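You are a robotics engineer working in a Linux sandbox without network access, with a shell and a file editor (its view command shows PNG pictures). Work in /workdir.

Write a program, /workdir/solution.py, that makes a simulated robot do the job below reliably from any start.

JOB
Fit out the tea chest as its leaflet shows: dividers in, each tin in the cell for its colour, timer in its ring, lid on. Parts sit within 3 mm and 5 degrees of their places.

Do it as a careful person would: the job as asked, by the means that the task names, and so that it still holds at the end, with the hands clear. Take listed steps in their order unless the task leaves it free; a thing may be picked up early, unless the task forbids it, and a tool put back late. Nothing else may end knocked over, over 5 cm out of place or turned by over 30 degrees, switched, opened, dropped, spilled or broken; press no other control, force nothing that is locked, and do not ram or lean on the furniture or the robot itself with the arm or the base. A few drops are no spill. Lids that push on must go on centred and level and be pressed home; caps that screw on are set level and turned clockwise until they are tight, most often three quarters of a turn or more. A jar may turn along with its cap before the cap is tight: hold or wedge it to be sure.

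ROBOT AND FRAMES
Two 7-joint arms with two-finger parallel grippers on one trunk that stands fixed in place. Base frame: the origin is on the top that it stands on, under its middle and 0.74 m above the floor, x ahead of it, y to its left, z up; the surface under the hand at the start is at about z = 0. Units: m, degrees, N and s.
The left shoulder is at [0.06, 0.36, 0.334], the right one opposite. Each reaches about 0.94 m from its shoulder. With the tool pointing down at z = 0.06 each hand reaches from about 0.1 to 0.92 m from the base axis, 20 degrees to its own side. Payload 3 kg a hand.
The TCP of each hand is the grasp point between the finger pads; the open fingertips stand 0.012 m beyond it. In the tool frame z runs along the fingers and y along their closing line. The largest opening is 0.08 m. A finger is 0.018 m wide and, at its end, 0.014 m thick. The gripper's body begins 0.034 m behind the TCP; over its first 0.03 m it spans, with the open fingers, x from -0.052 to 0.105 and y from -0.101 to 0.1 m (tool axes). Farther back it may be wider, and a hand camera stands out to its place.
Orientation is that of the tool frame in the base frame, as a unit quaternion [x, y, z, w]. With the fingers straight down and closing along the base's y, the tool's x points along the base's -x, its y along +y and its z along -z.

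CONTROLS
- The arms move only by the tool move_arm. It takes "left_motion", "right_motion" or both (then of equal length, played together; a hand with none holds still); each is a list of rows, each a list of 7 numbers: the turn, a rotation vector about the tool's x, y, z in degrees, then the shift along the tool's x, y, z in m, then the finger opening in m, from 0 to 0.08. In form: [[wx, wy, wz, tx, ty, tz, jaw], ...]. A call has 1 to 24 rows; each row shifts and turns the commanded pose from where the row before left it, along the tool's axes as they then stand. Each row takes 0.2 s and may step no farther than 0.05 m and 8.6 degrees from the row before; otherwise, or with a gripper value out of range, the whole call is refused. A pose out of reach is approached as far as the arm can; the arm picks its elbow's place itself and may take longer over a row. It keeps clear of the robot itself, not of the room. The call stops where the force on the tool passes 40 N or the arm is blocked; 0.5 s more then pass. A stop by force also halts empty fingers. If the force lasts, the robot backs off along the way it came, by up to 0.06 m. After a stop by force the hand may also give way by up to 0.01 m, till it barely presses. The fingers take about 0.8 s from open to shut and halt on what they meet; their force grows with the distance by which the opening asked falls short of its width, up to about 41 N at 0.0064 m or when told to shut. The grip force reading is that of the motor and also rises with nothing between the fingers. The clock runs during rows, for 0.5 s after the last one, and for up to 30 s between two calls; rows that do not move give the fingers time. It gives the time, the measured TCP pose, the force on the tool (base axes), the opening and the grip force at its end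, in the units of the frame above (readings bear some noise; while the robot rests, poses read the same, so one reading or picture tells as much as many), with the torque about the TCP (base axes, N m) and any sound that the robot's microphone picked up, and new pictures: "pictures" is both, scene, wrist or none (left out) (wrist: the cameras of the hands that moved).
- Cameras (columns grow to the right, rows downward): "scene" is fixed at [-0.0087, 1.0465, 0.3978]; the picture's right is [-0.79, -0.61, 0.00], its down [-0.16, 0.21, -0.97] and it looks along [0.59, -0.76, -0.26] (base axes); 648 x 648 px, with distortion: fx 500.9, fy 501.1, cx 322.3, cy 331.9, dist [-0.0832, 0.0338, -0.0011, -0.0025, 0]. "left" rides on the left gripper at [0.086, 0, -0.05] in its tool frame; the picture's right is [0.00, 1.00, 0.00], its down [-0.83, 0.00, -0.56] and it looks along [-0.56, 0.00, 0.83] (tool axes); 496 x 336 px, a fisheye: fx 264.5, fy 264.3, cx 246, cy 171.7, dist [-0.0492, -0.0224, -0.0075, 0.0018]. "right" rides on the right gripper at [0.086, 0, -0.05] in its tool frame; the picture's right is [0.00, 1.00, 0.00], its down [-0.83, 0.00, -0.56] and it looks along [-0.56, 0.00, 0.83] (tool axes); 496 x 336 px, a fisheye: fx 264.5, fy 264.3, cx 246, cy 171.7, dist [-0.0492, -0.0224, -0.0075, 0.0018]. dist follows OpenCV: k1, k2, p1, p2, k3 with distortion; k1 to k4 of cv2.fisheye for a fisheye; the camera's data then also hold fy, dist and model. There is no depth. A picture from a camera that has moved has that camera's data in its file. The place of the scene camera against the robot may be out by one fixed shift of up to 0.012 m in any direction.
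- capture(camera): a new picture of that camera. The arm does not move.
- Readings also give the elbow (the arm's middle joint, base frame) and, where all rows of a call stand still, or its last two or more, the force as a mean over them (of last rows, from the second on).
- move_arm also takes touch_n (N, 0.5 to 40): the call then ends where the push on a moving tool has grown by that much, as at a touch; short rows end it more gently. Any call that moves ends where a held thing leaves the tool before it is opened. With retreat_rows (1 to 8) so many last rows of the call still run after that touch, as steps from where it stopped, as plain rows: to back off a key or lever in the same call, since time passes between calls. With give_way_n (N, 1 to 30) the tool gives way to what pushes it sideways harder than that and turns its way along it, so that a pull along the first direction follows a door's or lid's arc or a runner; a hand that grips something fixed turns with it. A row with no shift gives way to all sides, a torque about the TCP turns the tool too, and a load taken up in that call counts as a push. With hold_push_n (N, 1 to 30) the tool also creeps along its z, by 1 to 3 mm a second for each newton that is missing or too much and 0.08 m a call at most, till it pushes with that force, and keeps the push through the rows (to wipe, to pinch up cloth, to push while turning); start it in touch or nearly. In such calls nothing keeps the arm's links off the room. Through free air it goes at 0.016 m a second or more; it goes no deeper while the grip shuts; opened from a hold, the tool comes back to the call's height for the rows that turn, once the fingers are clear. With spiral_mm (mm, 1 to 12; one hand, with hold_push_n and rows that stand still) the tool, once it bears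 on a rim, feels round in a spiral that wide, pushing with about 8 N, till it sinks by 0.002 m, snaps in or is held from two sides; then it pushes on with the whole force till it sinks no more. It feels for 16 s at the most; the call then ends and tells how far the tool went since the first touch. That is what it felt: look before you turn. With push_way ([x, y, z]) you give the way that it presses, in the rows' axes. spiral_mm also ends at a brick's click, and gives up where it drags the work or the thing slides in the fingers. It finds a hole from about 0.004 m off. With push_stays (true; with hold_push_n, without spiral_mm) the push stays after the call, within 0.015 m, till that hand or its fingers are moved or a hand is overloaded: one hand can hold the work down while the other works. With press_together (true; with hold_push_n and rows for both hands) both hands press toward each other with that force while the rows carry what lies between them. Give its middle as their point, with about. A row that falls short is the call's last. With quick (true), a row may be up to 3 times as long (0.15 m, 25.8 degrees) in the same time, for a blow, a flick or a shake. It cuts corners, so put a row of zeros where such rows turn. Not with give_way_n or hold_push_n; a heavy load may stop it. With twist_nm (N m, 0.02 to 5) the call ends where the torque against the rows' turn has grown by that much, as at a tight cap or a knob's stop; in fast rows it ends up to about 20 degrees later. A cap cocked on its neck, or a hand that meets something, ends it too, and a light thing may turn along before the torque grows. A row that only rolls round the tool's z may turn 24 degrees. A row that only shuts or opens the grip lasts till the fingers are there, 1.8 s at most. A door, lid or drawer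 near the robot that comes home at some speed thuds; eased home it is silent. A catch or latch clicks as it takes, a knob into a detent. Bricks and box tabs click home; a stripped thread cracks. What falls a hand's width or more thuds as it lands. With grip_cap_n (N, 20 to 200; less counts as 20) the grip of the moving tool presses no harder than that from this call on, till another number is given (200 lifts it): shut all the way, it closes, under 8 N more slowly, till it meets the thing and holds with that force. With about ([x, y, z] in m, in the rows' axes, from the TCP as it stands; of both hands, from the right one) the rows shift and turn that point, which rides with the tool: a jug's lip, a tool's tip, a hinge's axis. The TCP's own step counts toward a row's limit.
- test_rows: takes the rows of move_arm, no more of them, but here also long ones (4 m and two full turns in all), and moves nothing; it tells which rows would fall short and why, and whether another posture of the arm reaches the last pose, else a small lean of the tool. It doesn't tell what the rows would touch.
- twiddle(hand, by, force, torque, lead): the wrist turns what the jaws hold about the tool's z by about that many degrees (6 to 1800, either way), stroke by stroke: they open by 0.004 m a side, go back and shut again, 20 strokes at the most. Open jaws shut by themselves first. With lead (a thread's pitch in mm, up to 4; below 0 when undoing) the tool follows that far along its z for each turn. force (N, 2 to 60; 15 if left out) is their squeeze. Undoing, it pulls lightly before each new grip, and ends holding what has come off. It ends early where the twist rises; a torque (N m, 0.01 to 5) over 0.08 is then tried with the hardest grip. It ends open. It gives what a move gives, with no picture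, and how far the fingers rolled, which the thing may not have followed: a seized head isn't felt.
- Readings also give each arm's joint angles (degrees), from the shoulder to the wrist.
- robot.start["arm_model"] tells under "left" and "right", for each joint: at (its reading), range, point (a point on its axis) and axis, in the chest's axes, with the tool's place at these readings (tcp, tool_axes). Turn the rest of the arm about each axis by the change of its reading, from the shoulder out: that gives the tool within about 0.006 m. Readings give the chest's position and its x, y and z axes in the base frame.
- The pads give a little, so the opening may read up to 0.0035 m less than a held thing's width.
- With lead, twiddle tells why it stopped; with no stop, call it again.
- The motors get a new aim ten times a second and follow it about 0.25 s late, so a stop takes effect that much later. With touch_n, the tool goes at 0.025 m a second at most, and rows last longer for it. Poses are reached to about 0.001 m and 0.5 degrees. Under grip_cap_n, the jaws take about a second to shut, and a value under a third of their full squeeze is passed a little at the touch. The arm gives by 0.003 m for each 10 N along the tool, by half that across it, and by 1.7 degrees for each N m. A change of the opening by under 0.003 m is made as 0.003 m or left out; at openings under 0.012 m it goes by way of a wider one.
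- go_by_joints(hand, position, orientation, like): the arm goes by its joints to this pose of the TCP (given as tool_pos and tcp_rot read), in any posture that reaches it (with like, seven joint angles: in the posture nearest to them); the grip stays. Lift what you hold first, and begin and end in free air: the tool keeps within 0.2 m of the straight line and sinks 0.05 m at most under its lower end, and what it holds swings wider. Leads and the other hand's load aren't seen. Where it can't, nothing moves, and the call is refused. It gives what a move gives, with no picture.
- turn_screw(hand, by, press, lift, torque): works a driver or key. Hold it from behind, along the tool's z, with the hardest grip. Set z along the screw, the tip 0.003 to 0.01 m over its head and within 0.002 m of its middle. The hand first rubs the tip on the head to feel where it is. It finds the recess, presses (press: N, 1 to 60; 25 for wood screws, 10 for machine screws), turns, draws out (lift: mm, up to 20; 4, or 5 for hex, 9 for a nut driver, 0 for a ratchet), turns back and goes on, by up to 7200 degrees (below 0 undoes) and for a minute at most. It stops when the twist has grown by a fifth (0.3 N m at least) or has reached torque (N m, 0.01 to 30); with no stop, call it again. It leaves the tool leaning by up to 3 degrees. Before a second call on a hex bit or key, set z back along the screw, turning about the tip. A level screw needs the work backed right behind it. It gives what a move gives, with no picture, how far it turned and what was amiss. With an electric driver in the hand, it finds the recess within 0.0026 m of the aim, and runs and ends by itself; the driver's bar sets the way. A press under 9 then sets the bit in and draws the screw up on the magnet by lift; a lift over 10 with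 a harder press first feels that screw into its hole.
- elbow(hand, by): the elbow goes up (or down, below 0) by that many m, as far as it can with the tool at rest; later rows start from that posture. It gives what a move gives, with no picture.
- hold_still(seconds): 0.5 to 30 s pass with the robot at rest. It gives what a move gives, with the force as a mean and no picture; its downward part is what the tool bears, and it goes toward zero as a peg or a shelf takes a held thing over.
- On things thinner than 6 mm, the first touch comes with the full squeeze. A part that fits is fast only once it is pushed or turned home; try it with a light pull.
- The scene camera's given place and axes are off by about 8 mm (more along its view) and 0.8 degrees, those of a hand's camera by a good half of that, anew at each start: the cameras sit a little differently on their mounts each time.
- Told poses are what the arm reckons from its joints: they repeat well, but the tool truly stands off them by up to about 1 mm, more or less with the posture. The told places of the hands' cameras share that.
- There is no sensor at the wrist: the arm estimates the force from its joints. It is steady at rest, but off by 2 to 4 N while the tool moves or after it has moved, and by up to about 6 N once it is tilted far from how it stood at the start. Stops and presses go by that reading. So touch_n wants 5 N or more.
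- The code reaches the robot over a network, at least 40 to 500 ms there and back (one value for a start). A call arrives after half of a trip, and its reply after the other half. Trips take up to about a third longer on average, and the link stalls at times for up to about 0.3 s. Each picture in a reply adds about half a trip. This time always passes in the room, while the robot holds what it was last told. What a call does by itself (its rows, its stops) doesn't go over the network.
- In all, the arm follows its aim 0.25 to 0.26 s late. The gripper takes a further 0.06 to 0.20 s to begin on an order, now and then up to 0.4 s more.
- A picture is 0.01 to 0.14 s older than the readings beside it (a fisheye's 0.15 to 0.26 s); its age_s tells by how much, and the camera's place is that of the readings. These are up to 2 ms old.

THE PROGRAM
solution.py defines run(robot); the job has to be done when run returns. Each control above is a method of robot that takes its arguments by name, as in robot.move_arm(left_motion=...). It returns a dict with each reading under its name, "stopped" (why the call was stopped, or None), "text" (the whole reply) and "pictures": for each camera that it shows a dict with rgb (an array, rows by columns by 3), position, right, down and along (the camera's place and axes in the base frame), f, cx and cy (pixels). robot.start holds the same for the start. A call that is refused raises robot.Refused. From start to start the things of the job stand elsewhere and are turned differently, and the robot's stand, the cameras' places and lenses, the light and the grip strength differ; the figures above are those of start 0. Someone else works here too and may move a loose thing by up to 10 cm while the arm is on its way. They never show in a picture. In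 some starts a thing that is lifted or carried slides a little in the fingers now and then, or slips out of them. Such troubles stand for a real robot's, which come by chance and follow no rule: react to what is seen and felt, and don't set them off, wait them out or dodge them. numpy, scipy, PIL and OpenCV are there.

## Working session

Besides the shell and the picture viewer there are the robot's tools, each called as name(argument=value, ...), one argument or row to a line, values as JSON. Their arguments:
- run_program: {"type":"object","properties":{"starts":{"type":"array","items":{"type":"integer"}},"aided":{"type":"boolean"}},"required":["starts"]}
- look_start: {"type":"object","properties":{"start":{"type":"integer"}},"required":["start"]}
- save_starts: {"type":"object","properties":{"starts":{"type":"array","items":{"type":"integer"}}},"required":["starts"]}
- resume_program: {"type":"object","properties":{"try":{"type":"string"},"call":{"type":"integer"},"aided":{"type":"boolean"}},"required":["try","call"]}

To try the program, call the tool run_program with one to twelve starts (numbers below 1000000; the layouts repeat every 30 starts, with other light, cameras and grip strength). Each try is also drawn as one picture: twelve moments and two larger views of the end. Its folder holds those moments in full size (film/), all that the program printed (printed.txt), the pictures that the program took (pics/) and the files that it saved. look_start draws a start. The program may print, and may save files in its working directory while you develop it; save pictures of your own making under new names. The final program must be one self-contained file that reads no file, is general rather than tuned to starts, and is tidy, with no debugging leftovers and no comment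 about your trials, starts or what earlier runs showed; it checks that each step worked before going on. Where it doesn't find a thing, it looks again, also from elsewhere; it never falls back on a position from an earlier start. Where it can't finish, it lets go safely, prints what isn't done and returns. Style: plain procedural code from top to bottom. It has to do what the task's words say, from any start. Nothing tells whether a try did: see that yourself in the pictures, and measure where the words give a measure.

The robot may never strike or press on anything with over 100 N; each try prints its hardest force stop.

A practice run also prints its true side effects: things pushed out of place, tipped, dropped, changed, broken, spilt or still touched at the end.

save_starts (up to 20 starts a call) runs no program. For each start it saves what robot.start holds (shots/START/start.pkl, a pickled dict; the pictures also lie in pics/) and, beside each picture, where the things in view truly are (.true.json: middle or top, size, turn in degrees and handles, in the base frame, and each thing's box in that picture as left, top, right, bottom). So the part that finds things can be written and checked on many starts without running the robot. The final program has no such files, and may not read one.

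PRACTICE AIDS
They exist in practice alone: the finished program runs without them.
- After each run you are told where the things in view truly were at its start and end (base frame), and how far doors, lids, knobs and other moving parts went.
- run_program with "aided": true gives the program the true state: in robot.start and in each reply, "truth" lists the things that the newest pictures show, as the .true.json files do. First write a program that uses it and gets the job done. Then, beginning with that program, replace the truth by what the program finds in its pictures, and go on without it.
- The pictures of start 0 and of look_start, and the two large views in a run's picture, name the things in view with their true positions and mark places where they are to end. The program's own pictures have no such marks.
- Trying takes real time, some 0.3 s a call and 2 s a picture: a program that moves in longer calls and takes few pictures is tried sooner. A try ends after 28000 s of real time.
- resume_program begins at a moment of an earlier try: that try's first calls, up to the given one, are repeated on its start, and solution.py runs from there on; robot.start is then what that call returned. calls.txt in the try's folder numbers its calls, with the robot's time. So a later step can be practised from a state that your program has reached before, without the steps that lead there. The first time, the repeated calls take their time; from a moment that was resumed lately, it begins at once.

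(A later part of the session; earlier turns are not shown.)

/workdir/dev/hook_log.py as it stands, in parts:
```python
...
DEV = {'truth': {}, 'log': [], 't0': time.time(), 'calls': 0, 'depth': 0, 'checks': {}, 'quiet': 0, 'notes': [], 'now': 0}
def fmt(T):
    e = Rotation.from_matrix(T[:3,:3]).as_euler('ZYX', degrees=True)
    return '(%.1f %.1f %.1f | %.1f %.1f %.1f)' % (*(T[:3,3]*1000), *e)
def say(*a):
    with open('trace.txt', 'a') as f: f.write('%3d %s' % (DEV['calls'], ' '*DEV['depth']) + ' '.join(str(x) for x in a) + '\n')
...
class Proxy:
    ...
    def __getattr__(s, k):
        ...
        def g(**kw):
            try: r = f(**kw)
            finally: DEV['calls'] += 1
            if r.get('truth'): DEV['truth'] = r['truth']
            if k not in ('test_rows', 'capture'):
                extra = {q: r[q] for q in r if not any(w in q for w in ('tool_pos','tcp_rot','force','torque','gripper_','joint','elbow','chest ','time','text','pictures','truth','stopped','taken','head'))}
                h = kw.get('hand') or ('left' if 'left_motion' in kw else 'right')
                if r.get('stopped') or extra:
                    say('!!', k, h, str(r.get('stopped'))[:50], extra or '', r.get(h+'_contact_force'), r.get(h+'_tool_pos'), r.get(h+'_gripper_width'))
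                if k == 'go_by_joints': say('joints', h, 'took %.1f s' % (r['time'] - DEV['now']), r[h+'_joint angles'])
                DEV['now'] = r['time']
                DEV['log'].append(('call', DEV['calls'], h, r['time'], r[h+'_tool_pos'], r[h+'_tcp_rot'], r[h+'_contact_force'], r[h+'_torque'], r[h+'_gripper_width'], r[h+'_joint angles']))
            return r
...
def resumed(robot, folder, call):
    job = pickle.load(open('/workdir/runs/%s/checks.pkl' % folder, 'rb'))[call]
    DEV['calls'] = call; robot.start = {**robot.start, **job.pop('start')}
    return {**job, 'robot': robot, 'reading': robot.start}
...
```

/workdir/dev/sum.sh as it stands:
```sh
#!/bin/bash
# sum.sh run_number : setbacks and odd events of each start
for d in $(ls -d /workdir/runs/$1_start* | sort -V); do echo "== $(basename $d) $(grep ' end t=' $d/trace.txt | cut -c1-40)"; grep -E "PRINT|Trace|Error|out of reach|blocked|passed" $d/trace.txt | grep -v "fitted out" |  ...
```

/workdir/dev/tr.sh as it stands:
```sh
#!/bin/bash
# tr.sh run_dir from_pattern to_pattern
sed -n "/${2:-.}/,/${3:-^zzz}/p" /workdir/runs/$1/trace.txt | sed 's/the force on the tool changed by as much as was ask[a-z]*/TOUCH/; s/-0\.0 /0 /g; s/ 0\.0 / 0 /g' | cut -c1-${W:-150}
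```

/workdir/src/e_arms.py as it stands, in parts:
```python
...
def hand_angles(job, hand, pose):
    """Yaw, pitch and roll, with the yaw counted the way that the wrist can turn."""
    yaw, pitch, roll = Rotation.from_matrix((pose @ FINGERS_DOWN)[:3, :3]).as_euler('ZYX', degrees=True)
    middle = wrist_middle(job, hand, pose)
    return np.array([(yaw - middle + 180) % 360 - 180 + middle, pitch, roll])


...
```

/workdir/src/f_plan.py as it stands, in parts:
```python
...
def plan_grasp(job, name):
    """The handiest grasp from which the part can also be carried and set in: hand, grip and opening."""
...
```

run_program(
  starts=[25,31,32,33,34,35,36,37,38,39,42,51],
  aided=true,
)

```text
start 25: the program ran to its end; ended at 945 s after 516 calls; force stops 0; side effects: none; picture: runs/015_start25/film.png
truly, at the start (base frame, m): tea chest middle [0.317, 0.05, 0.031], turned -87.0 degrees; long divider middle [0.184, -0.328, 0.029], turned -78.0 degrees; short divider middle [0.224, -0.277, 0.029], turned 12.0 degrees; short divider middle [0.273, -0.266, 0.029], turned 12.0 degrees; red tea tin middle [0.428, 0.49, 0.041], turned 141.0 degrees; green tea tin middle [0.299, 0.495, 0.041], turned -118.0 degrees; blue tea tin middle [0.429, 0.363, 0.041], turned -80.0 degrees; yellow tea tin middle [0.208, 0.391, 0.041], turned -58.0 degrees; black tea tin middle [0.336, 0.347, 0.041], turned -80.0 degrees; orange tea tin middle [0.244, 0.331, 0.041], turned -80.0 degrees; sand timer middle [0.272, -0.389, 0.039], turned -78.0 degrees; tea chest lid middle [0.383, -0.275, 0.034], turned -78.0 degrees; tea chest leaflet middle [0.548, 0.014, 0.133], turned -90.0 degrees; filter hopper middle [0.88, 0.04, 0.313], turned 40.0 degrees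; water filter jug middle [0.896, 0.054, 0.225], turned 40.0 degrees; parts tray middle [0.33, 0.408, 0.007], turned -80.0 degrees
truly, at the end (base frame, m): tea chest middle [0.317, 0.05, 0.031], turned -87.0 degrees; long divider middle [0.316, 0.074, 0.035], turned 93.0 degrees; short divider middle [0.314, 0.104, 0.035], turned 93.0 degrees; red tea tin middle [0.341, 0.136, 0.047], turned 3.0 degrees; green tea tin middle [0.346, 0.076, 0.047], turned -177.0 degrees; yellow tea tin middle [0.282, 0.132, 0.047], turned -176.0 degrees; black tea tin middle [0.285, 0.073, 0.047], turned -177.0 degrees; sand timer middle [0.323, -0.051, 0.045], turned 15.0 degrees; tea chest lid middle [0.316, 0.074, 0.084], turned -87.0 degrees; parts tray middle [0.33, 0.408, 0.007], turned -80.0 degrees
3 setbacks; ['The chest is fitted out.']

start 31: the program ran to its end; ended at 1004 s after 512 calls; force stops 0; side effects: none; picture: runs/015_start31/film.png
truly, at the start (base frame, m): tea chest middle [0.341, -0.053, 0.031], turned -97.0 degrees; long divider middle [0.224, -0.442, 0.029], turned -74.0 degrees; short divider middle [0.261, -0.388, 0.029], turned 16.0 degrees; short divider middle [0.309, -0.374, 0.029], turned 16.0 degrees; red tea tin middle [0.474, 0.357, 0.041], turned 104.0 degrees; green tea tin middle [0.348, 0.358, 0.041], turned 36.0 degrees; blue tea tin middle [0.485, 0.246, 0.041], turned -61.0 degrees; yellow tea tin middle [0.246, 0.289, 0.041], turned -150.0 degrees; black tea tin middle [0.367, 0.169, 0.041], turned 3.0 degrees; sand timer middle [0.316, -0.497, 0.039], turned -74.0 degrees; tea chest lid middle [0.42, -0.376, 0.034], turned -74.0 degrees; tea chest leaflet middle [0.565, -0.076, 0.133], turned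 -86.0 degrees; instant coffee jar lid middle [0.92, 0.22, 0.256], turned 180.0 degrees; coffee bean jar lid middle [0.92, 0.1, 0.256], turned 180.0 degrees; instant coffee jar middle [0.92, 0.22, 0.19], turned 180.0 degrees; parts tray middle [0.364, 0.27, 0.007], turned -85.0 degrees
truly, at the end (base frame, m): tea chest middle [0.341, -0.053, 0.031], turned -97.0 degrees; long divider middle [0.344, -0.029, 0.035], turned 83.0 degrees; red tea tin middle [0.38, 0.026, 0.047], turned -7.0 degrees; yellow tea tin middle [0.321, 0.035, 0.047], turned 173.0 degrees; sand timer middle [0.329, -0.153, 0.045], turned 9.0 degrees; tea chest lid middle [0.343, -0.03, 0.084], turned -97.0 degrees; parts tray middle [0.347, -0.407, 0.01], turned -74.0 degrees
3 setbacks; ['The chest is fitted out.']

start 32: the program ran to its end; ended at 2143 s after 1498 calls; force stops 0; side effects: none; picture: runs/015_start32/film.png
truly, at the start (base frame, m): tea chest middle [0.338, -0.039, 0.031], turned -87.0 degrees; long divider middle [0.232, -0.408, 0.029], turned -78.0 degrees; short divider middle [0.272, -0.356, 0.029], turned 12.0 degrees; short divider middle [0.321, -0.346, 0.029], turned 12.0 degrees; red tea tin middle [0.426, 0.318, 0.041], turned -78.0 degrees; green tea tin middle [0.32, 0.347, 0.041], turned -161.0 degrees; blue tea tin middle [0.446, 0.224, 0.041], turned -78.0 degrees; yellow tea tin middle [0.253, 0.306, 0.041], turned 10.0 degrees; black tea tin middle [0.369, 0.174, 0.041], turned -58.0 degrees; orange tea tin middle [0.262, 0.185, 0.041], turned -78.0 degrees; sand timer middle [0.32, -0.469, 0.039], turned -78.0 degrees; tea chest lid middle [0.431, -0.355, 0.034], turned -78.0 degrees; tea chest leaflet middle [0.596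, -0.066, 0.133], turned -90.0 degrees; parts tray middle [0.345, 0.265, 0.007], turned -78.0 degrees; parts tray middle [0.357, -0.381, 0.01], turned -78.0 degrees; instant coffee jar lid middle [0.92, 0.22, 0.256], turned 180.0 degrees
truly, at the end (base frame, m): tea chest middle [0.339, -0.039, 0.031], turned -87.0 degrees; sand timer middle [0.342, -0.139, 0.045], turned 16.0 degrees; tea chest lid middle [0.338, -0.016, 0.084], turned -87.0 degrees; parts tray middle [0.357, -0.381, 0.01], turned -78.0 degrees
9 setbacks; ['Not done: lid']

start 33: the program ran to its end; ended at 2167 s after 1500 calls; force stops 0; side effects: none; picture: runs/015_start33/film.png
truly, at the start (base frame, m): tea chest middle [0.295, 0.0, 0.031], turned -90.0 degrees; long divider middle [0.251, -0.408, 0.029], turned -71.0 degrees; short divider middle [0.285, -0.352, 0.029], turned 19.0 degrees; short divider middle [0.332, -0.336, 0.029], turned 19.0 degrees; red tea tin middle [0.427, 0.374, 0.041], turned -79.0 degrees; green tea tin middle [0.302, 0.398, 0.041], turned 126.0 degrees; blue tea tin middle [0.445, 0.279, 0.041], turned -79.0 degrees; yellow tea tin middle [0.212, 0.325, 0.041], turned -79.0 degrees; black tea tin middle [0.343, 0.225, 0.041], turned 118.0 degrees; orange tea tin middle [0.26, 0.232, 0.041], turned -2.0 degrees; sand timer middle [0.346, -0.458, 0.039], turned -71.0 degrees; tea chest lid middle [0.443, -0.332, 0.034], turned -71.0 degrees; tea chest leaflet middle [0.572, -0.025, 0.133], turned -83.0 degrees; parts tray middle [0.345, 0.323, 0.007], turned -79.0 degrees; frappe glass middle [0.93, 0.44, 0.208], turned 38.0 degrees; instant coffee jar lid middle [0.92, 0.27, 0.256], turned 180.0 degrees
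truly, at the end (base frame, m): tea chest middle [0.296, 0.0, 0.031], turned -90.0 degrees; sand timer middle [0.296, -0.101, 0.045], turned 19.0 degrees; tea chest lid middle [0.3, 0.024, 0.088], turned -90.0 degrees; parts tray middle [0.373, -0.367, 0.01], turned -71.0 degrees; parts tray middle [0.345, 0.323, 0.007], turned -79.0 degrees
13 setbacks; ['Not done: lid']

start 34: the program ran to its end; ended at 864 s after 449 calls; force stops 1, the hardest at 40 N; side effects: none; picture: runs/015_start34/film.png
truly, at the start (base frame, m): tea chest middle [0.4, 0.063, 0.031], turned -89.0 degrees; long divider middle [0.231, -0.309, 0.029], turned -78.0 degrees; short divider middle [0.271, -0.257, 0.029], turned 12.0 degrees; short divider middle [0.32, -0.247, 0.029], turned 12.0 degrees; red tea tin middle [0.407, 0.417, 0.041], turned 103.0 degrees; green tea tin middle [0.326, 0.459, 0.041], turned -175.0 degrees; blue tea tin middle [0.446, 0.324, 0.041], turned -78.0 degrees; yellow tea tin middle [0.251, 0.388, 0.041], turned 100.0 degrees; black tea tin middle [0.34, 0.369, 0.041], turned -75.0 degrees; orange tea tin middle [0.262, 0.285, 0.041], turned -78.0 degrees; sand timer middle [0.319, -0.37, 0.039], turned -78.0 degrees; tea chest lid middle [0.43, -0.256, 0.034], turned -78.0 degrees; tea chest leaflet middle [0.595, 0.034, 0.133], turned -90.0 degrees; parts tray middle [0.345, 0.365, 0.007], turned -78.0 degrees; filter hopper middle [0.93, 0.04, 0.313], turned 40.0 degrees; filter jug lid middle [0.93, 0.04, 0.393], turned 40.0 degrees
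truly, at the end (base frame, m): tea chest middle [0.4, 0.063, 0.031], turned -89.0 degrees; long divider middle [0.4, 0.087, 0.035], turned -89.0 degrees; red tea tin middle [0.428, 0.147, 0.047], turned 1.0 degrees; green tea tin middle [0.431, 0.087, 0.047], turned 91.0 degrees; yellow tea tin middle [0.369, 0.147, 0.047], turned 1.0 degrees; black tea tin middle [0.371, 0.086, 0.047], turned -179.0 degrees; sand timer middle [0.402, -0.037, 0.045], turned 14.0 degrees; tea chest lid middle [0.4, 0.087, 0.084], turned -89.0 degrees; parts tray middle [0.345, 0.365, 0.007], turned -78.0 degrees
0 setbacks; ['The chest is fitted out.']

start 35: the program ran to its end; ended at 875 s after 449 calls; force stops 0; side effects: none; picture: runs/015_start35/film.png
truly, at the start (base frame, m): tea chest middle [0.355, -0.034, 0.031], turned -87.0 degrees; long divider middle [0.235, -0.409, 0.029], turned -76.0 degrees; short divider middle [0.274, -0.356, 0.029], turned 14.0 degrees; short divider middle [0.322, -0.343, 0.029], turned 14.0 degrees; red tea tin middle [0.447, 0.383, 0.041], turned -172.0 degrees; green tea tin middle [0.348, 0.313, 0.041], turned -78.0 degrees; blue tea tin middle [0.491, 0.269, 0.041], turned 107.0 degrees; yellow tea tin middle [0.224, 0.317, 0.041], turned -147.0 degrees; black tea tin middle [0.368, 0.219, 0.041], turned -78.0 degrees; orange tea tin middle [0.276, 0.199, 0.041], turned -78.0 degrees; sand timer middle [0.325, -0.466, 0.039], turned -76.0 degrees; tea chest lid middle [0.433, -0.348, 0.034], turned -76.0 degrees; tea chest leaflet middle [0.587, -0.054, 0.133], turned -88.0 degrees; parts tray middle [0.359, -0.377, 0.01], turned -76.0 degrees; parts tray middle [0.359, 0.279, 0.007], turned -78.0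 degrees; instant coffee jar lid middle [0.92, 0.22, 0.256], turned 180.0 degrees
truly, at the end (base frame, m): tea chest middle [0.355, -0.033, 0.031], turned -87.0 degrees; long divider middle [0.354, -0.01, 0.035], turned 93.0 degrees; short divider middle [0.353, 0.02, 0.035], turned 93.0 degrees; red tea tin middle [0.38, 0.052, 0.047], turned 93.0 degrees; green tea tin middle [0.385, -0.008, 0.047], turned -177.0 degrees; yellow tea tin middle [0.321, 0.048, 0.047], turned 93.0 degrees; black tea tin middle [0.324, -0.011, 0.047], turned -177.0 degrees; sand timer middle [0.361, -0.133, 0.045], turned 4.0 degrees; tea chest lid middle [0.355, -0.009, 0.084], turned -87.0 degrees; parts tray middle [0.359, -0.377, 0.01], turned -76.0 degrees
0 setbacks; ['The chest is fitted out.']

start 36: the program ran to its end; ended at 938 s after 484 calls; force stops 0; side effects: none; picture: runs/015_start36/film.png
truly, at the start (base frame, m): tea chest middle [0.295, 0.05, 0.031], turned -90.0 degrees; long divider middle [0.216, -0.304, 0.029], turned -79.0 degrees; short divider middle [0.306, -0.243, 0.029], turned 11.0 degrees; red tea tin middle [0.434, 0.49, 0.045], turned -137.0 degrees; green tea tin middle [0.356, 0.407, 0.041], turned -75.0 degrees; blue tea tin middle [0.472, 0.339, 0.041], turned -75.0 degrees; yellow tea tin middle [0.259, 0.406, 0.041], turned 84.0 degrees; black tea tin middle [0.406, 0.301, 0.041], turned 57.0 degrees; orange tea tin middle [0.291, 0.29, 0.041], turned -75.0 degrees; sand timer middle [0.303, -0.366, 0.039], turned -79.0 degrees; tea chest lid middle [0.416, -0.253, 0.034], turned -79.0 degrees; tea chest leaflet middle [0.584, 0.034, 0.133], turned -90.0 degrees; parts tray middle [0.369, 0.375,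 0.007], turned -75.0 degrees; filter hopper middle [0.93, 0.04, 0.313], turned 40.0 degrees; filter jug lid middle [0.93, 0.04, 0.393], turned 40.0 degrees; water filter jug middle [0.946, 0.054, 0.225], turned 40.0 degrees
truly, at the end (base frame, m): tea chest middle [0.295, 0.05, 0.031], turned -90.0 degrees; long divider middle [0.295, 0.074, 0.035], turned -90.0 degrees; red tea tin middle [0.326, 0.134, 0.047], turned 90.0 degrees; green tea tin middle [0.326, 0.073, 0.047], turned 180.0 degrees; yellow tea tin middle [0.265, 0.134, 0.047], turned 0.0 degrees; black tea tin middle [0.266, 0.075, 0.047], turned -1.0 degrees; sand timer middle [0.295, -0.051, 0.045], turned 26.0 degrees; tea chest lid middle [0.296, 0.074, 0.084], turned -90.0 degrees; parts tray middle [0.369, 0.375, 0.007], turned -75.0 degrees
1 setbacks; ['The chest is fitted out.']

start 37: the program ran to its end; ended at 967 s after 460 calls; force stops 1, the hardest at 40 N; side effects: none; picture: runs/015_start37/film.png
truly, at the start (base frame, m): tea chest middle [0.295, -0.05, 0.031], turned -90.0 degrees; long divider middle [0.233, -0.41, 0.029], turned -77.0 degrees; short divider middle [0.272, -0.358, 0.029], turned 13.0 degrees; short divider middle [0.321, -0.347, 0.029], turned 13.0 degrees; red tea tin middle [0.414, 0.388, 0.045], turned 52.0 degrees; green tea tin middle [0.361, 0.278, 0.041], turned -82.0 degrees; blue tea tin middle [0.441, 0.297, 0.041], turned 4.0 degrees; yellow tea tin middle [0.269, 0.277, 0.041], turned -88.0 degrees; black tea tin middle [0.371, 0.192, 0.041], turned -41.0 degrees; orange tea tin middle [0.266, 0.195, 0.041], turned -76.0 degrees; sand timer middle [0.399, -0.487, 0.039], turned 159.0 degrees; tea chest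 lid middle [0.431, -0.353, 0.034], turned -77.0 degrees; tea chest leaflet middle [0.591, -0.061, 0.133], turned -89.0 degrees; parts tray middle [0.348, 0.276, 0.007], turned -77.0 degrees; filter hopper middle [0.93, -0.06, 0.313], turned 40.0 degrees; instant coffee jar lid middle [0.92, 0.22, 0.256], turned 180.0 degrees
truly, at the end (base frame, m): tea chest middle [0.295, -0.05, 0.031], turned -90.0 degrees; long divider middle [0.296, -0.026, 0.035], turned 90.0 degrees; short divider middle [0.296, 0.004, 0.035], turned 90.0 degrees; red tea tin middle [0.325, 0.034, 0.047], turned 0.0 degrees; green tea tin middle [0.325, -0.025, 0.047], turned -180.0 degrees; yellow tea tin middle [0.265, 0.035, 0.047], turned 180.0 degrees; black tea tin middle [0.265, -0.025, 0.047], turned -90.0 degrees; sand timer middle [0.295, -0.151, 0.045], turned -110.0 degrees; tea chest lid middle [0.296, -0.025, 0.084], turned -90.0 degrees; parts tray middle [0.358, -0.381, 0.01], turned -77.0 degrees
0 setbacks; ['The chest is fitted out.']

start 38: the program ran to its end; ended at 774 s after 427 calls; force stops 0; side effects: none; picture: runs/015_start38/film.png
truly, at the start (base frame, m): tea chest middle [0.363, 0.05, 0.031], turned -87.0 degrees; long divider middle [0.223, -0.31, 0.029], turned -77.0 degrees; short divider middle [0.262, -0.258, 0.029], turned 13.0 degrees; short divider middle [0.311, -0.248, 0.029], turned 13.0 degrees; red tea tin middle [0.445, 0.441, 0.041], turned 13.0 degrees; green tea tin middle [0.323, 0.421, 0.041], turned 163.0 degrees; blue tea tin middle [0.446, 0.324, 0.041], turned -78.0 degrees; black tea tin middle [0.354, 0.305, 0.041], turned -78.0 degrees; orange tea tin middle [0.262, 0.285, 0.041], turned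 -78.0 degrees; sand timer middle [0.311, -0.371, 0.039], turned -77.0 degrees; tea chest lid middle [0.422, -0.256, 0.034], turned -77.0 degrees; tea chest leaflet middle [0.585, 0.035, 0.133], turned -89.0 degrees; filter hopper middle [0.93, 0.04, 0.313], turned 40.0 degrees; filter jug lid middle [0.93, 0.04, 0.393], turned 40.0 degrees; parts tray middle [0.345, 0.365, 0.007], turned -78.0 degrees; water filter jug middle [0.946, 0.054, 0.225], turned 40.0 degrees
truly, at the end (base frame, m): tea chest middle [0.362, 0.049, 0.031], turned -87.0 degrees; long divider middle [0.36, 0.072, 0.035], turned -87.0 degrees; short divider middle [0.359, 0.103, 0.035], turned 93.0 degrees; short divider middle [0.362, 0.043, 0.035], turned 93.0 degrees; red tea tin middle [0.387, 0.134, 0.047], turned -87.0 degrees; green tea tin middle [0.39, 0.075, 0.047], turned 92.0 degrees; blue tea tin middle [0.393, 0.015, 0.047], turned -177.0 degrees; yellow tea tin middle [0.328, 0.131, 0.047], turned -177.0 degrees; black tea tin middle [0.454, 0.289, 0.031], turned -119.0 degrees; orange tea tin middle [0.262, 0.285, 0.041], turned -78.0 degrees; sand timer middle [0.311, -0.371, 0.039], turned -77.0 degrees; tea chest lid middle [0.422, -0.256, 0.034], turned -77.0 degrees; parts tray middle [0.345, 0.365, 0.007], turned -78.0 degrees
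14 setbacks; ['Not done: black tin, orange tin, timer, lid']

start 39: the program ran to its end; ended at 915 s after 475 calls; force stops 0; side effects: none; picture: runs/015_start39/film.png
truly, at the start (base frame, m): tea chest middle [0.343, 0.144, 0.031], turned -94.0 degrees; long divider middle [0.211, -0.216, 0.029], turned -78.0 degrees; short divider middle [0.252, -0.165, 0.029], turned 12.0 degrees; short divider middle [0.301, -0.155, 0.029], turned 12.0 degrees; red tea tin middle [0.441, 0.596, 0.041], turned 106.0 degrees; green tea tin middle [0.328, 0.552, 0.041], turned -174.0 degrees; blue tea tin middle [0.495, 0.473, 0.041], turned -93.0 degrees; yellow tea tin middle [0.262, 0.488, 0.041], turned -77.0 degrees; black tea tin middle [0.376, 0.416, 0.041], turned -77.0 degrees; orange tea tin middle [0.284, 0.394, 0.041], turned -77.0 degrees; sand timer middle [0.373, -0.301, 0.039], turned -91.0 degrees; tea chest lid middle [0.411, -0.164, 0.034], turned -78.0 degrees; tea chest leaflet middle [0.579, 0.123, 0.133], turned -90.0 degrees; parts tray middle [0.366, 0.476, 0.007], turned -77.0 degrees; parts tray middle [0.337, -0.19, 0.01], turned -78.0 degrees
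truly, at the end (base frame, m): tea chest middle [0.341, 0.144, 0.031], turned -93.0 degrees; long divider middle [0.342, 0.168, 0.035], turned -93.0 degrees; short divider middle [0.344, 0.197, 0.035], turned 86.0 degrees; red tea tin middle [0.376, 0.226, 0.047], turned 87.0 degrees; green tea tin middle [0.372, 0.166, 0.047], turned 86.0 degrees; yellow tea tin middle [0.316, 0.23, 0.047], turned 176.0 degrees; black tea tin middle [0.313, 0.169, 0.047], turned 177.0 degrees; sand timer middle [0.335, 0.044, 0.045], turned 11.0 degrees; tea chest lid middle [0.343, 0.167, 0.084], turned -94.0 degrees; parts tray middle [0.366, 0.476, 0.007], turned -77.0 degrees
1 setbacks; ['The chest is fitted out.']

start 42: the program ran to its end; ended at 505 s after 1403 calls; force stops 0; side effects: none; picture: runs/015_start42/film.png
truly, at the start (base frame, m): tea chest middle [0.341, 0.15, 0.031], turned -81.0 degrees; long divider middle [0.212, -0.203, 0.029], turned -78.0 degrees; short divider middle [0.253, -0.152, 0.029], turned 12.0 degrees; short divider middle [0.302, -0.142, 0.029], turned 12.0 degrees; red tea tin middle [0.426, 0.518, 0.041], turned -78.0 degrees; green tea tin middle [0.334, 0.498, 0.041], turned -78.0 degrees; blue tea tin middle [0.446, 0.424, 0.041], turned -78.0 degrees; yellow tea tin middle [0.209, 0.505, 0.045], turned -136.0 degrees; black tea tin middle [0.354, 0.405, 0.041], turned -78.0 degrees; orange tea tin middle [0.262, 0.385, 0.041], turned -78.0 degrees; sand timer middle [0.325, -0.299, 0.039], turned 19.0 degrees; tea chest lid middle [0.412, -0.152, 0.034], turned -78.0 degrees; tea chest leaflet middle [0.58, 0.135, 0.133], turned -90.0 degrees; parts tray middle [0.345, 0.465, 0.007], turned -78.0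 degrees; filter hopper middle [0.93, 0.14, 0.313], turned 40.0 degrees; water filter jug middle [0.946, 0.154, 0.225], turned 40.0 degrees
truly, at the end (base frame, m): tea chest middle [0.341, 0.15, 0.031], turned -81.0 degrees; long divider middle [0.212, -0.203, 0.029], turned -78.0 degrees; short divider middle [0.253, -0.152, 0.029], turned 12.0 degrees; short divider middle [0.302, -0.142, 0.029], turned 12.0 degrees; red tea tin middle [0.426, 0.518, 0.041], turned -78.0 degrees; green tea tin middle [0.334, 0.498, 0.041], turned -78.0 degrees; blue tea tin middle [0.446, 0.424, 0.041], turned -78.0 degrees; yellow tea tin middle [0.209, 0.505, 0.045], turned -136.0 degrees; black tea tin middle [0.354, 0.405, 0.041], turned -78.0 degrees; orange tea tin middle [0.262, 0.385, 0.041], turned -78.0 degrees; sand timer middle [0.325, -0.299, 0.039], turned 19.0 degrees; tea chest lid middle [0.412, -0.152, 0.034], turned -78.0 degrees; parts tray middle [0.345, 0.465, 0.007], turned -78.0 degrees
8 setbacks; ['Not done: long divider, first short divider, second short divider, red tin, green tin, blue tin, yellow tin, black tin, orange tin, timer, lid']

start 51: the program ran to its end; ended at 330 s after 193 calls; force stops 1, the hardest at 40 N; side effects: teas long is still touched; picture: runs/015_start51/film.png
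truly, at the start (base frame, m): tea chest middle [0.368, 0.057, 0.031], turned -96.0 degrees; long divider middle [0.216, -0.344, 0.029], turned -78.0 degrees; short divider middle [0.256, -0.292, 0.029], turned 12.0 degrees; short divider middle [0.305, -0.281, 0.029], turned 12.0 degrees; red tea tin middle [0.419, 0.462, 0.041], turned 12.0 degrees; green tea tin middle [0.349, 0.404, 0.041], turned -81.0 degrees; blue tea tin middle [0.468, 0.328, 0.041], turned 18.0 degrees; yellow tea tin middle [0.234, 0.395, 0.041], turned 177.0 degrees; black tea tin middle [0.395, 0.28, 0.041], turned 101.0 degrees; orange tea tin middle [0.271, 0.294, 0.041], turned -81.0 degrees; sand timer middle [0.305, -0.404, 0.039], turned -78.0 degrees; tea chest lid middle [0.415, -0.29, 0.034], turned -78.0 degrees; tea chest leaflet middle [0.579, 0.0, 0.133], turned -89.0 degrees; filter hopper middle [0.93, 0.04, 0.313], turned 40.0 degrees; filter jug lid middle [0.93, 0.04, 0.393], turned 40.0 degrees; water filter jug middle [0.946, 0.054, 0.225], turned 40.0 degrees
truly, at the end (base frame, m): tea chest middle [0.368, 0.057, 0.031], turned -96.0 degrees; long divider middle [0.274, -0.6, 0.27], turned -1.0 degrees; short divider middle [0.256, -0.292, 0.029], turned 12.0 degrees; short divider middle [0.305, -0.281, 0.029], turned 12.0 degrees; red tea tin middle [0.419, 0.462, 0.041], turned 12.0 degrees; green tea tin middle [0.349, 0.404, 0.041], turned -81.0 degrees; blue tea tin middle [0.468, 0.328, 0.041], turned 18.0 degrees; yellow tea tin middle [0.234, 0.395, 0.041], turned 177.0 degrees; black tea tin middle [0.395, 0.28, 0.041], turned 101.0 degrees; orange tea tin middle [0.271, 0.294, 0.041], turned -81.0 degrees; sand timer middle [0.305, -0.404, 0.039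], turned -78.0 degrees; tea chest lid middle [0.415, -0.29, 0.034], turned -78.0 degrees; parts tray middle [0.358, 0.37, 0.007], turned -81.0 degrees; parts tray middle [0.341, -0.316, 0.01], turned -78.0 degrees
8 setbacks; ['Not done: long divider, first short divider, second short divider, red tin, green tin, blue tin, yellow tin, black tin, orange tin, timer, lid']
```

```bash
cd /workdir && dev/sum.sh 015; grep -h -B1 "passed\|40 N" runs/015_start3[47]/trace.txt runs/015_start51/trace.txt | cut -c1-170 | head
```

```text
== 015_start25 516  end t=945 real 1492
109  PRINT long divider: there is no way to the seat of the long divider
445  PRINT lid: the lid slipped out of the fingers
483  PRINT lid: the lid did not go down
== 015_start31 512  end t=1004 real 1640
106  PRINT long divider: the long divider did not go down
208  PRINT second short divider: the second short divider did not go down
== 015_start32 1498  end t=2143 real 2948
262  PRINT second short divider: the second short divider did not go down
558  PRINT lid: the lid does not sit in its seat
698  PRINT lid: the lid is not to be found
1498  PRINT Not done: lid
== 015_start33 1500  end t=2167 real 3047
192  PRINT second short divider: the second short divider did not go down
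315  PRINT blue tin: the blue tin is not where it was
339  PRINT blue tin: the blue tin slipped out of the fingers
398  PRINT yellow tin: the yellow tin slipped out of the fingers
565  PRINT lid: the lid does not sit in its seat
700  PRINT lid: the lid is not to be found
== 015_start34 449  end t=863 real 1343
== 015_start35 449  end t=875 real 1363
== 015_start36 484  end t=938 real 1458
 99  PRINT long divider: it found no way there; nothing moved
== 015_start37 460  end t=967 real 1474
== 015_start38 427  end t=774 real 1280
 87  !! move_arm right stopped in row 4 (right hand): the arm was blocked {'the right wrist leant on something
 98  !! move_arm right None {'right hand out of reach, approached as far as the arm can': 'row 4 (row 4: the a
 98  PRINT long divider: the long divider did not get down to the chest
111  PRINT long divider: it found no way there; nothing moved
126  !! move_arm right None {'right hand out of reach, approached as far as the arm can': 'row 4 (row 4: the a
126  PRINT long divider: the long divider did not get down to the chest
== 015_start39 475  end t=915 real 1408
422  PRINT lid: the lid slipped out of the fingers
== 015_start42 1403  end t=156 real 1256
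241  PRINT long divider: there is no way to take hold of the long divider
1403  PRINT Not done: long divider, first short divider, second short divider, red tin, green tin, blue tin, y
== 015_start51 193  end t=330 real 699
 97  !! move_arm right None {'right hand out of reach, approached as far as the arm can': 'row 2 (row 2: the a
 97  PRINT long divider: the long divider did not get down to the chest
110  PRINT long divider: there is no way to the seat of the long divider
114  !! move_arm right stopped in row 9 (right hand): the arm was blocked {'the right wrist leant on something
125  !! move_arm right None {'right hand out of reach, approached as far as the arm can': 'row 2 (row 2: the a
125  PRINT long divider: the long divider did not get down to the chest
 87  - line_up
 90  !! move_arm right stopped in row 4 (right hand): the force on the to {'the right wrist leant on something, up to 7 N': '', 'stops so far': '1, the hardest at 40 N'} 
--
 90  travel FAILED right (469.2 99.5 149.3 | -168.9 -54.0 -179.8)
 92  !! move_arm right None {'stops so far': '1, the hardest at 40 N'} [2.1, 1.0, -1.9] [0.337, 0.0966, 0.2089] 0.0039
 93  !! move_arm right None {'stops so far': '1, the hardest at 40 N'} [1.8, 0.6, -0.3] [0.3313, 0.0968, 0.1496] 0.0039
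 96  !! move_arm left None {'stops so far': '1, the hardest at 40 N'} [-0.2, 0.6, 0.2] [0.4419, 0.3232, 0.1977] 0.0801
 99  !! move_arm left None {'stops so far': '1, the hardest at 40 N'} [1.6, -0.2, 0.2] [0.3008, 0.5999, 0.3408] 0.0801
--
 99  fit [94, 97] long divider 0.94 d(1.9 -0.1 0.2 | 0.0 -0.2 0.2)
```

```bash
cd /workdir && grep -h "leant" runs/015_start*/trace.txt | cut -c1-260 | sed 's/stopped in row//; s/the force on the to/F/' ; for s in 25 31 32 33 34 35 36 37 38 39 51; do echo -n "$s: "; grep -m3 plan_grasp runs/015_start$s/trace.txt | awk '{$2="";$3="";printf "%s;", $0}' | sed 's/open 0.022//g'; echo; done; W=200 dev/tr.sh 015_start51 "plan_grasp" "> long divider 2" | grep -v "stops so far': '1, the hardest at 40 N'} \["
```

```text
 90  !! move_arm right  4 (right hand): F {'the right wrist leant on something, up to 7 N': '', 'stops so far': '1, the hardest at 40 N'} [2.6, 2.3, 0.9] [0.4695, 0.0988, 0.186] 0.0039
 87  !! move_arm right  4 (right hand): the arm was blocked {'the right wrist leant on something, up to 18 N': '', 'stops so far': 1} [-0.2, -1.9, 0.7] [0.4298, 0.0896, 0.164] 0.004
115  !! move_arm right  10 (right hand): the arm was blocke {'the right wrist leant on something, up to 47 N': '', 'hardest press of base, trunk or arm so far': '46 N', 'stops so far': 2} [1.2, -1.4, 0.8] [0.4387, 0.0906, 0.1617] 0.004
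 86  !! move_arm right  11 (right hand): the arm was blocke {'the right wrist leant on something, up to 40 N': '', 'hardest press of base, trunk or arm so far': '38 N', 'stops so far': 1} [-1.4, 1.5, 0.0] [0.4442, 0.0886, 0.1738] 0.0041
114  !! move_arm right  9 (right hand): the arm was blocked {'the right wrist leant on something, up to 43 N': '', 'hardest press of base, trunk or arm so far': '41 N', 'stops so far': 2} [0.6, 1.5, 0.9] [0.4411, 0.0894, 0.1695] 0.0041
142  !! move_arm right  8 (right hand): the arm was blocked {'the right wrist leant on something, up to 18 N': '', 'hardest press of base, trunk or arm so far': '41 N', 'stops so far': 3} [0.5, 0.8, 0.4] [0.4434, 0.0845, 0.1769] 0.0041
170  !! move_arm right  9 (right hand): F {'the right wrist leant on something, up to 8 N': '', 'hardest press of base, trunk or arm so far': '41 N', 'stops so far': '4, the hardest at 40 N'} [-1.1, 0.8, 0.3] [0.4371, 0.0873, 0.
25: 94   cramp 39 s86 [-78. 46. -0.] ;145   cramp 0 s27 [102. 46. 0.] ;183   cramp 1 s27 [102. 54. 0.] ;
31: 75   cramp 3 s70 [-74. 25. -0.] ;135   cramp 0 s27 [-74. 32. 0.] ;179   cramp 30 s27 [-74. 32. -0.] ;
32: 152   cramp 0 s78 [-77. 32. 0.] ;195   cramp 44 s27 [-78. 32. -0.] ;234   cramp 6 s27 [-77. 32. -0.] ;
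33: 75   cramp 0 s78 [-71. 25. -0.] ;113   cramp 23 s27 [-71. 32. 0.] ;158   cramp 2 s27 [-71. 25. 0.] ;
34: 77   cramp 0 s70 [102. 54. 0.] ;124   cramp 0 s27 [102. 25. 0.] ;160   cramp 4 s27 [102. 39. -0.] ;
35: 75   cramp 1 s70 [-76. 32. 0.] ;116   cramp 4 s27 [-76. 32. 0.] ;153   cramp 41 s27 [-76. 32. 0.] ;
36: 83   cramp 0 s86 [102. 46. 0.] ;129   cramp 2 s27 [101. 25. 0.] ;173   cramp 4 s27 [102. 39. 0.] ;
37: 75   cramp 0 s50 [-77. 39. -0.] ;124   cramp 0 s36 [-77. 32. 0.] ;164   cramp 0 s36 [-77. 46. -0.] ;
38: 74   cramp 0 s70 [103. 54. 0.] ;172   cramp 0 s27 [103. 46. 0.] ;209   cramp 0 s36 [102. 25. -0.] ;
39: 77   cramp 0 s40 [102. 32. 0.] ;115   cramp 0 s27 [102. 25. -0.] ;160   cramp 0 s27 [102. 25. 0.] ;
51: 74   cramp 0 s70 [-78. 54. -1.] ;
 74  plan_grasp right cramp 0 s70 [-78.  54.  -1.] open 0.022
 77  fit [77] long divider 0.91 d(1.2 -0.1 0 | 0 0.0 -0.0)
 79  fit [79] long divider 0.85 d(0.2 -0.2 0.1 | 0.1 0 -0.0)
 81  set_jaw 0.0041
 83  - line_up
 86  !! move_arm right stopped in row 11 (right hand): the arm was blocke {'the right wrist leant on something, up to 40 N': '', 'hardest press of base, trunk or arm so far': '38 N', 'stops so far': 1
 86  move short right by (17.5 3.1 -19.2 | -0.3 -1.0 -0.7) (-5.2 5.2 124.3 | -80.4 1.0 -0.7)
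 86  travel FAILED right (439.3 85.1 148.3 | -175.6 -53.8 179.9)
 89  !! move_arm right None {'hardest press of base, trunk or arm so far': '38 N', 'stops so far': 1} [2.5, -1.7, -0.9] [0.3347, 0.0957, 0.3089] 0.0041
 90  !! move_arm right None {'hardest press of base, trunk or arm so far': '38 N', 'stops so far': 1} [1.6, -0.1, 0.1] [0.3024, 0.098, 0.148] 0.0041
 93  !! move_arm left None {'hardest press of base, trunk or arm so far': '38 N', 'stops so far': 1} [-1.7, -0.5, 0.4] [0.4109, 0.3174, 0.1955] 0.0799
 96  !! move_arm left None {'hardest press of base, trunk or arm so far': '38 N', 'stops so far': 1} [-0.4, -0.5, 1.7] [0.301, 0.6, 0.3405] 0.0799
 96  fit [91, 94] chest 0.85 d(-0.3 0.3 0 | 0.1 -0.1 -0.0)
 96  fit [91, 94] long divider 0.89 d(-0.7 0.3 -0.3 | 0.3 0.3 0.0)
 97  !! move_arm right None {'right hand out of reach, approached as far as the arm can': 'row 2 (row 2: the arm would meet the other arm; short by 0.004 m and 3.0 degrees)', 'hardest press of base, t
 97  move short right by (29.3 59.8 40.8 | -35.0 17.7 52.8) (5.5 4.9 99.8 | 69.2 0 0.2)
 97  PRINT long divider: the long divider did not get down to the chest
 97 > long divider 1 t=199 real 367
108  !! move_arm right None {'hardest press of base, trunk or arm so far': '38 N', 'stops so far': 1} [-0.1, 0.9, -0.4] [0.2982, -0.5687, 0.331] 0.0041
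109  !! move_arm right None {'hardest press of base, trunk or arm so far': '38 N', 'stops so far': 1} [1.7, 0.6, 1.1] [0.2977, -0.6007, 0.34] 0.0041
110  !! go_by_joints right None {'hardest press of base, trunk or arm so far': '38 N', 'stops so far': 1} [1.9, 1.1, 1.3] [0.2996, -0.6, 0.3399] 0.0041
110  joints right took 1.6 s [-44.1, -38.7, -1.0, 153.4, -0.4, 65.0, -44.5]
110  PRINT long divider: there is no way to the seat of the long divider
110 > long divider 2 t=210 real 399
```

```bash
cd /workdir && python - <<'P'
s=open('/workdir/dev/hook_log.py').read()
s=s.replace("            if k not in ('test_rows', 'capture'):","            if k == 'test_rows':\n                open('tests.txt', 'a').write('%d %s of %d: %s\\n' % (DEV['calls'], list(kw)[0][:5], len(list(kw.values())[0]), r['text'][:260]))\n            elif k != 'capture':")
s=s.replace("'stopped','taken','head'))}","'stopped','taken','head','so far'))}")
s=s.replace("str(r.get('stopped'))[:50], extra or ''","str(r.get('stopped')).split(':')[-1].replace('the force on the tool changed by as much as was asked', 'TOUCH')[:60], str(extra or '')[:200]")
s=s.replace("say('!!', k, h, str(r.get('stopped')).split(':')[-1]","say('!!', h, str(r.get('stopped')).split(':', 1)[-1]")
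open('/workdir/dev/hook_log.py','w').write(s)
P
cat > dev/h_x.py <<'E'
def dev_run(robot):
    job = resumed(robot, '015_start42', CALL)
    global reachable
    def reachable(job, hand, path, f=reachable):
        out = f(job, hand, path); say(hand, len(path), out, hand_angles(job, hand, path[4]).round(), hand_angles(job, hand, path[-1]).round(), fmt(path[-1])); return out
    plan_grasp(job, 'long divider')
E
grep -m1 "pick_up" runs/015_start42/trace.txt; grep -v search runs/015_start38/trace.txt | W=150 sed -n '/> black tin 0/,/> black tin 3/p' | cut -c1-150;  grep -A8 "> lid 0" runs/015_start32/trace.txt | tail -2;  sed -n '/> lid 0/,/> lid 1/p' runs/015_start32/trace.txt | tail -12 | cut -c1-150; sed -n '/> lid 0/,/> lid 1/p' runs/015_start33/trace.txt | tail -14 | cut -c1-150
```

```text
 73  - pick_up
401 > black tin 0 t=730 real 1195
401  - pick_up
403  !! move_arm left None {'hardest press of base, trunk or arm so far': '46 N', 'stops so far': 2} [0.9, 2.5, -2.3] [0.2985, 0.6004, 0.3416] 0.08
405  plan_grasp left cramp 0 s0 [11. 11.  0.] open 0.052
407  !! move_arm left None {'hardest press of base, trunk or arm so far': '46 N', 'stops so far': 2} [1.4, 2.4, 0.5] [0.3534, 0.3043, 0.1367] 0.0521
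408  fit [408] black tin 0.95 d(0.3 0.5 -0.2 | 1.1 -0.1 -0.0)
409  !! move_arm left None {'hardest press of base, trunk or arm so far': '46 N', 'stops so far': 2} [-0.1, 3.4, 0.6] [0.3532, 0.3051, 0.101] 0.0521
410  fit [410] black tin 0.92 d(0.5 0.2 -0.3 | -0.1 -0.3 -0.1)
411  !! move_arm left None {'hardest press of base, trunk or arm so far': '46 N', 'stops so far': 2} [-1.2, 0.3, -0.1] [0.3535, 0.3048, 0.0755] 0.0521
412  !! move_arm left None {'hardest press of base, trunk or arm so far': '46 N', 'stops so far': 2} [-1.2, 0.1, -0.1] [0.3535, 0.3048, 0.0755] 0.0332
412  set_jaw 0.0332
413  !! move_arm left None {'hardest press of base, trunk or arm so far': '46 N', 'stops so far': 2} [1.7, 3.5, -3.0] [0.3535, 0.305, 0.1002] 0.0332
414  - line_up
416  !! move_arm left stopped in row 5 (left hand): the held thing left  {'hardest press of base, trunk or arm so far': '46 N', 'stops so far': 2} [-0
416  PRINT black tin: the black tin slipped out of the fingers
416 > black tin 1 t=751 real 1220
418  !! move_arm left None {'hardest press of base, trunk or arm so far': '46 N', 'stops so far': 2} [2.0, 2.3, -0.5] [0.289, 0.4203, 0.2916] 0.0
421  !! move_arm left None {'hardest press of base, trunk or arm so far': '46 N', 'stops so far': 2} [1.9, 2.7, -0.9] [0.4709, 0.2843, 0.2972] 0.0
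424  !! move_arm left None {'hardest press of base, trunk or arm so far': '46 N', 'stops so far': 2} [2.2, 1.8, -0.8] [0.2533, 0.2209, 0.2905] 0.0
425  - pick_up
427  !! move_arm left None {'hardest press of base, trunk or arm so far': '46 N', 'stops so far': 2} [0.7, 2.2, -0.7] [0.2991, 0.6005, 0.3403] 0.08
427  PRINT black tin: there is no way to take hold of the black tin
427 > black tin 2 t=774 real 1255
427  - pick_up
427  PRINT black tin: there is no way to take hold of the black tin
427 > black tin 3 t=774 real 1260
525  - line_up
533  fit [528, 531] chest 0.78 d(1.2 2.7 0.0 | -0.8 -0.0 -0.2)
533  fit [528, 531] chest 0.78 d(1.2 2.7 0.0 | -0.8 -0.0 -0.2)
533  fit [528, 531] lid 0.63 d(0.2 1.3 0.7 | 0.2 -0.3 -0.2)
544  settle (-0.5 -0.0 65.1 | -180.0 0.2 -0.3)
544  - lower
547  !! move_arm right stopped in row 5 (right hand): the force on the to  [-0.1, 0.0, -1.1] [0.3404, -0.0151, 0.1097] 0.0275
547  move short right by (2.7 0.0 -10.1 | 0.0 0.1 0.1) (-0.1 -0.6 54.2 | 179.7 0.1 -0.2)
547  lower (-0.1 -0.6 54.2 | 179.7 0.1 -0.2) F [-0.1, 0.0, -1.1]
549  - check
558  fit [552, 555, 558] chest 0.76 d(-0.0 -2.7 0.2 | 0.6 0.0 -0.1)
558  fit [552, 555, 558] lid 0.86 d(-0.3 -1.2 -0.8 | -0.1 0.3 -1.1)
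558  PRINT lid: the lid does not sit in its seat
558 > lid 1 t=968 real 1501
545  REFIT [539, 542] chest 0.86 d(-1.9 4.2 -0.0 | -0.2 0.0 -0.0)
545  fit [539, 542] lid 0.69 d(0.4 -0.4 0.2 | 0.0 -0.2 0.0)
551  settle (-0.2 -0.0 65.5 | 179.9 -0.2 0.1)
551  - lower
553  !! move_arm right stopped in row 13 (right hand): the force on the t  [0.2, -0.6, -2.4] [0.3008, 0.0241, 0.1145] 0.0275
553  move short right by (-0.0 0.6 -4.4 | 0.1 -0.0 0.1) (-0.6 0.7 58.4 | 179.8 -0.0 0.1)
554  !! move_arm right stopped in row 8 (right hand): the force on the to  [-1.3, -1.6, -2.3] [0.302, 0.0245, 0.1109] 0.0276
554  move short right by (0.3 0.4 -8.5 | 0.1 -0.1 -0.0) (-1.0 2.0 54.8 | 179.7 -0.0 -0.1)
554  lower (-1.0 2.0 54.8 | 179.7 -0.0 -0.1) F [-1.3, -1.6, -2.3]
556  - check
565  fit [559, 562, 565] chest 0.69 d(0.1 -4.3 0.1 | -0.0 -0.1 0.0)
565  fit [559, 562, 565] lid 0.90 d(1.0 -2.5 4.5 | 0.1 0.3 3.6)
565  PRINT lid: the lid does not sit in its seat
565 > lid 1 t=1010 real 1611
```

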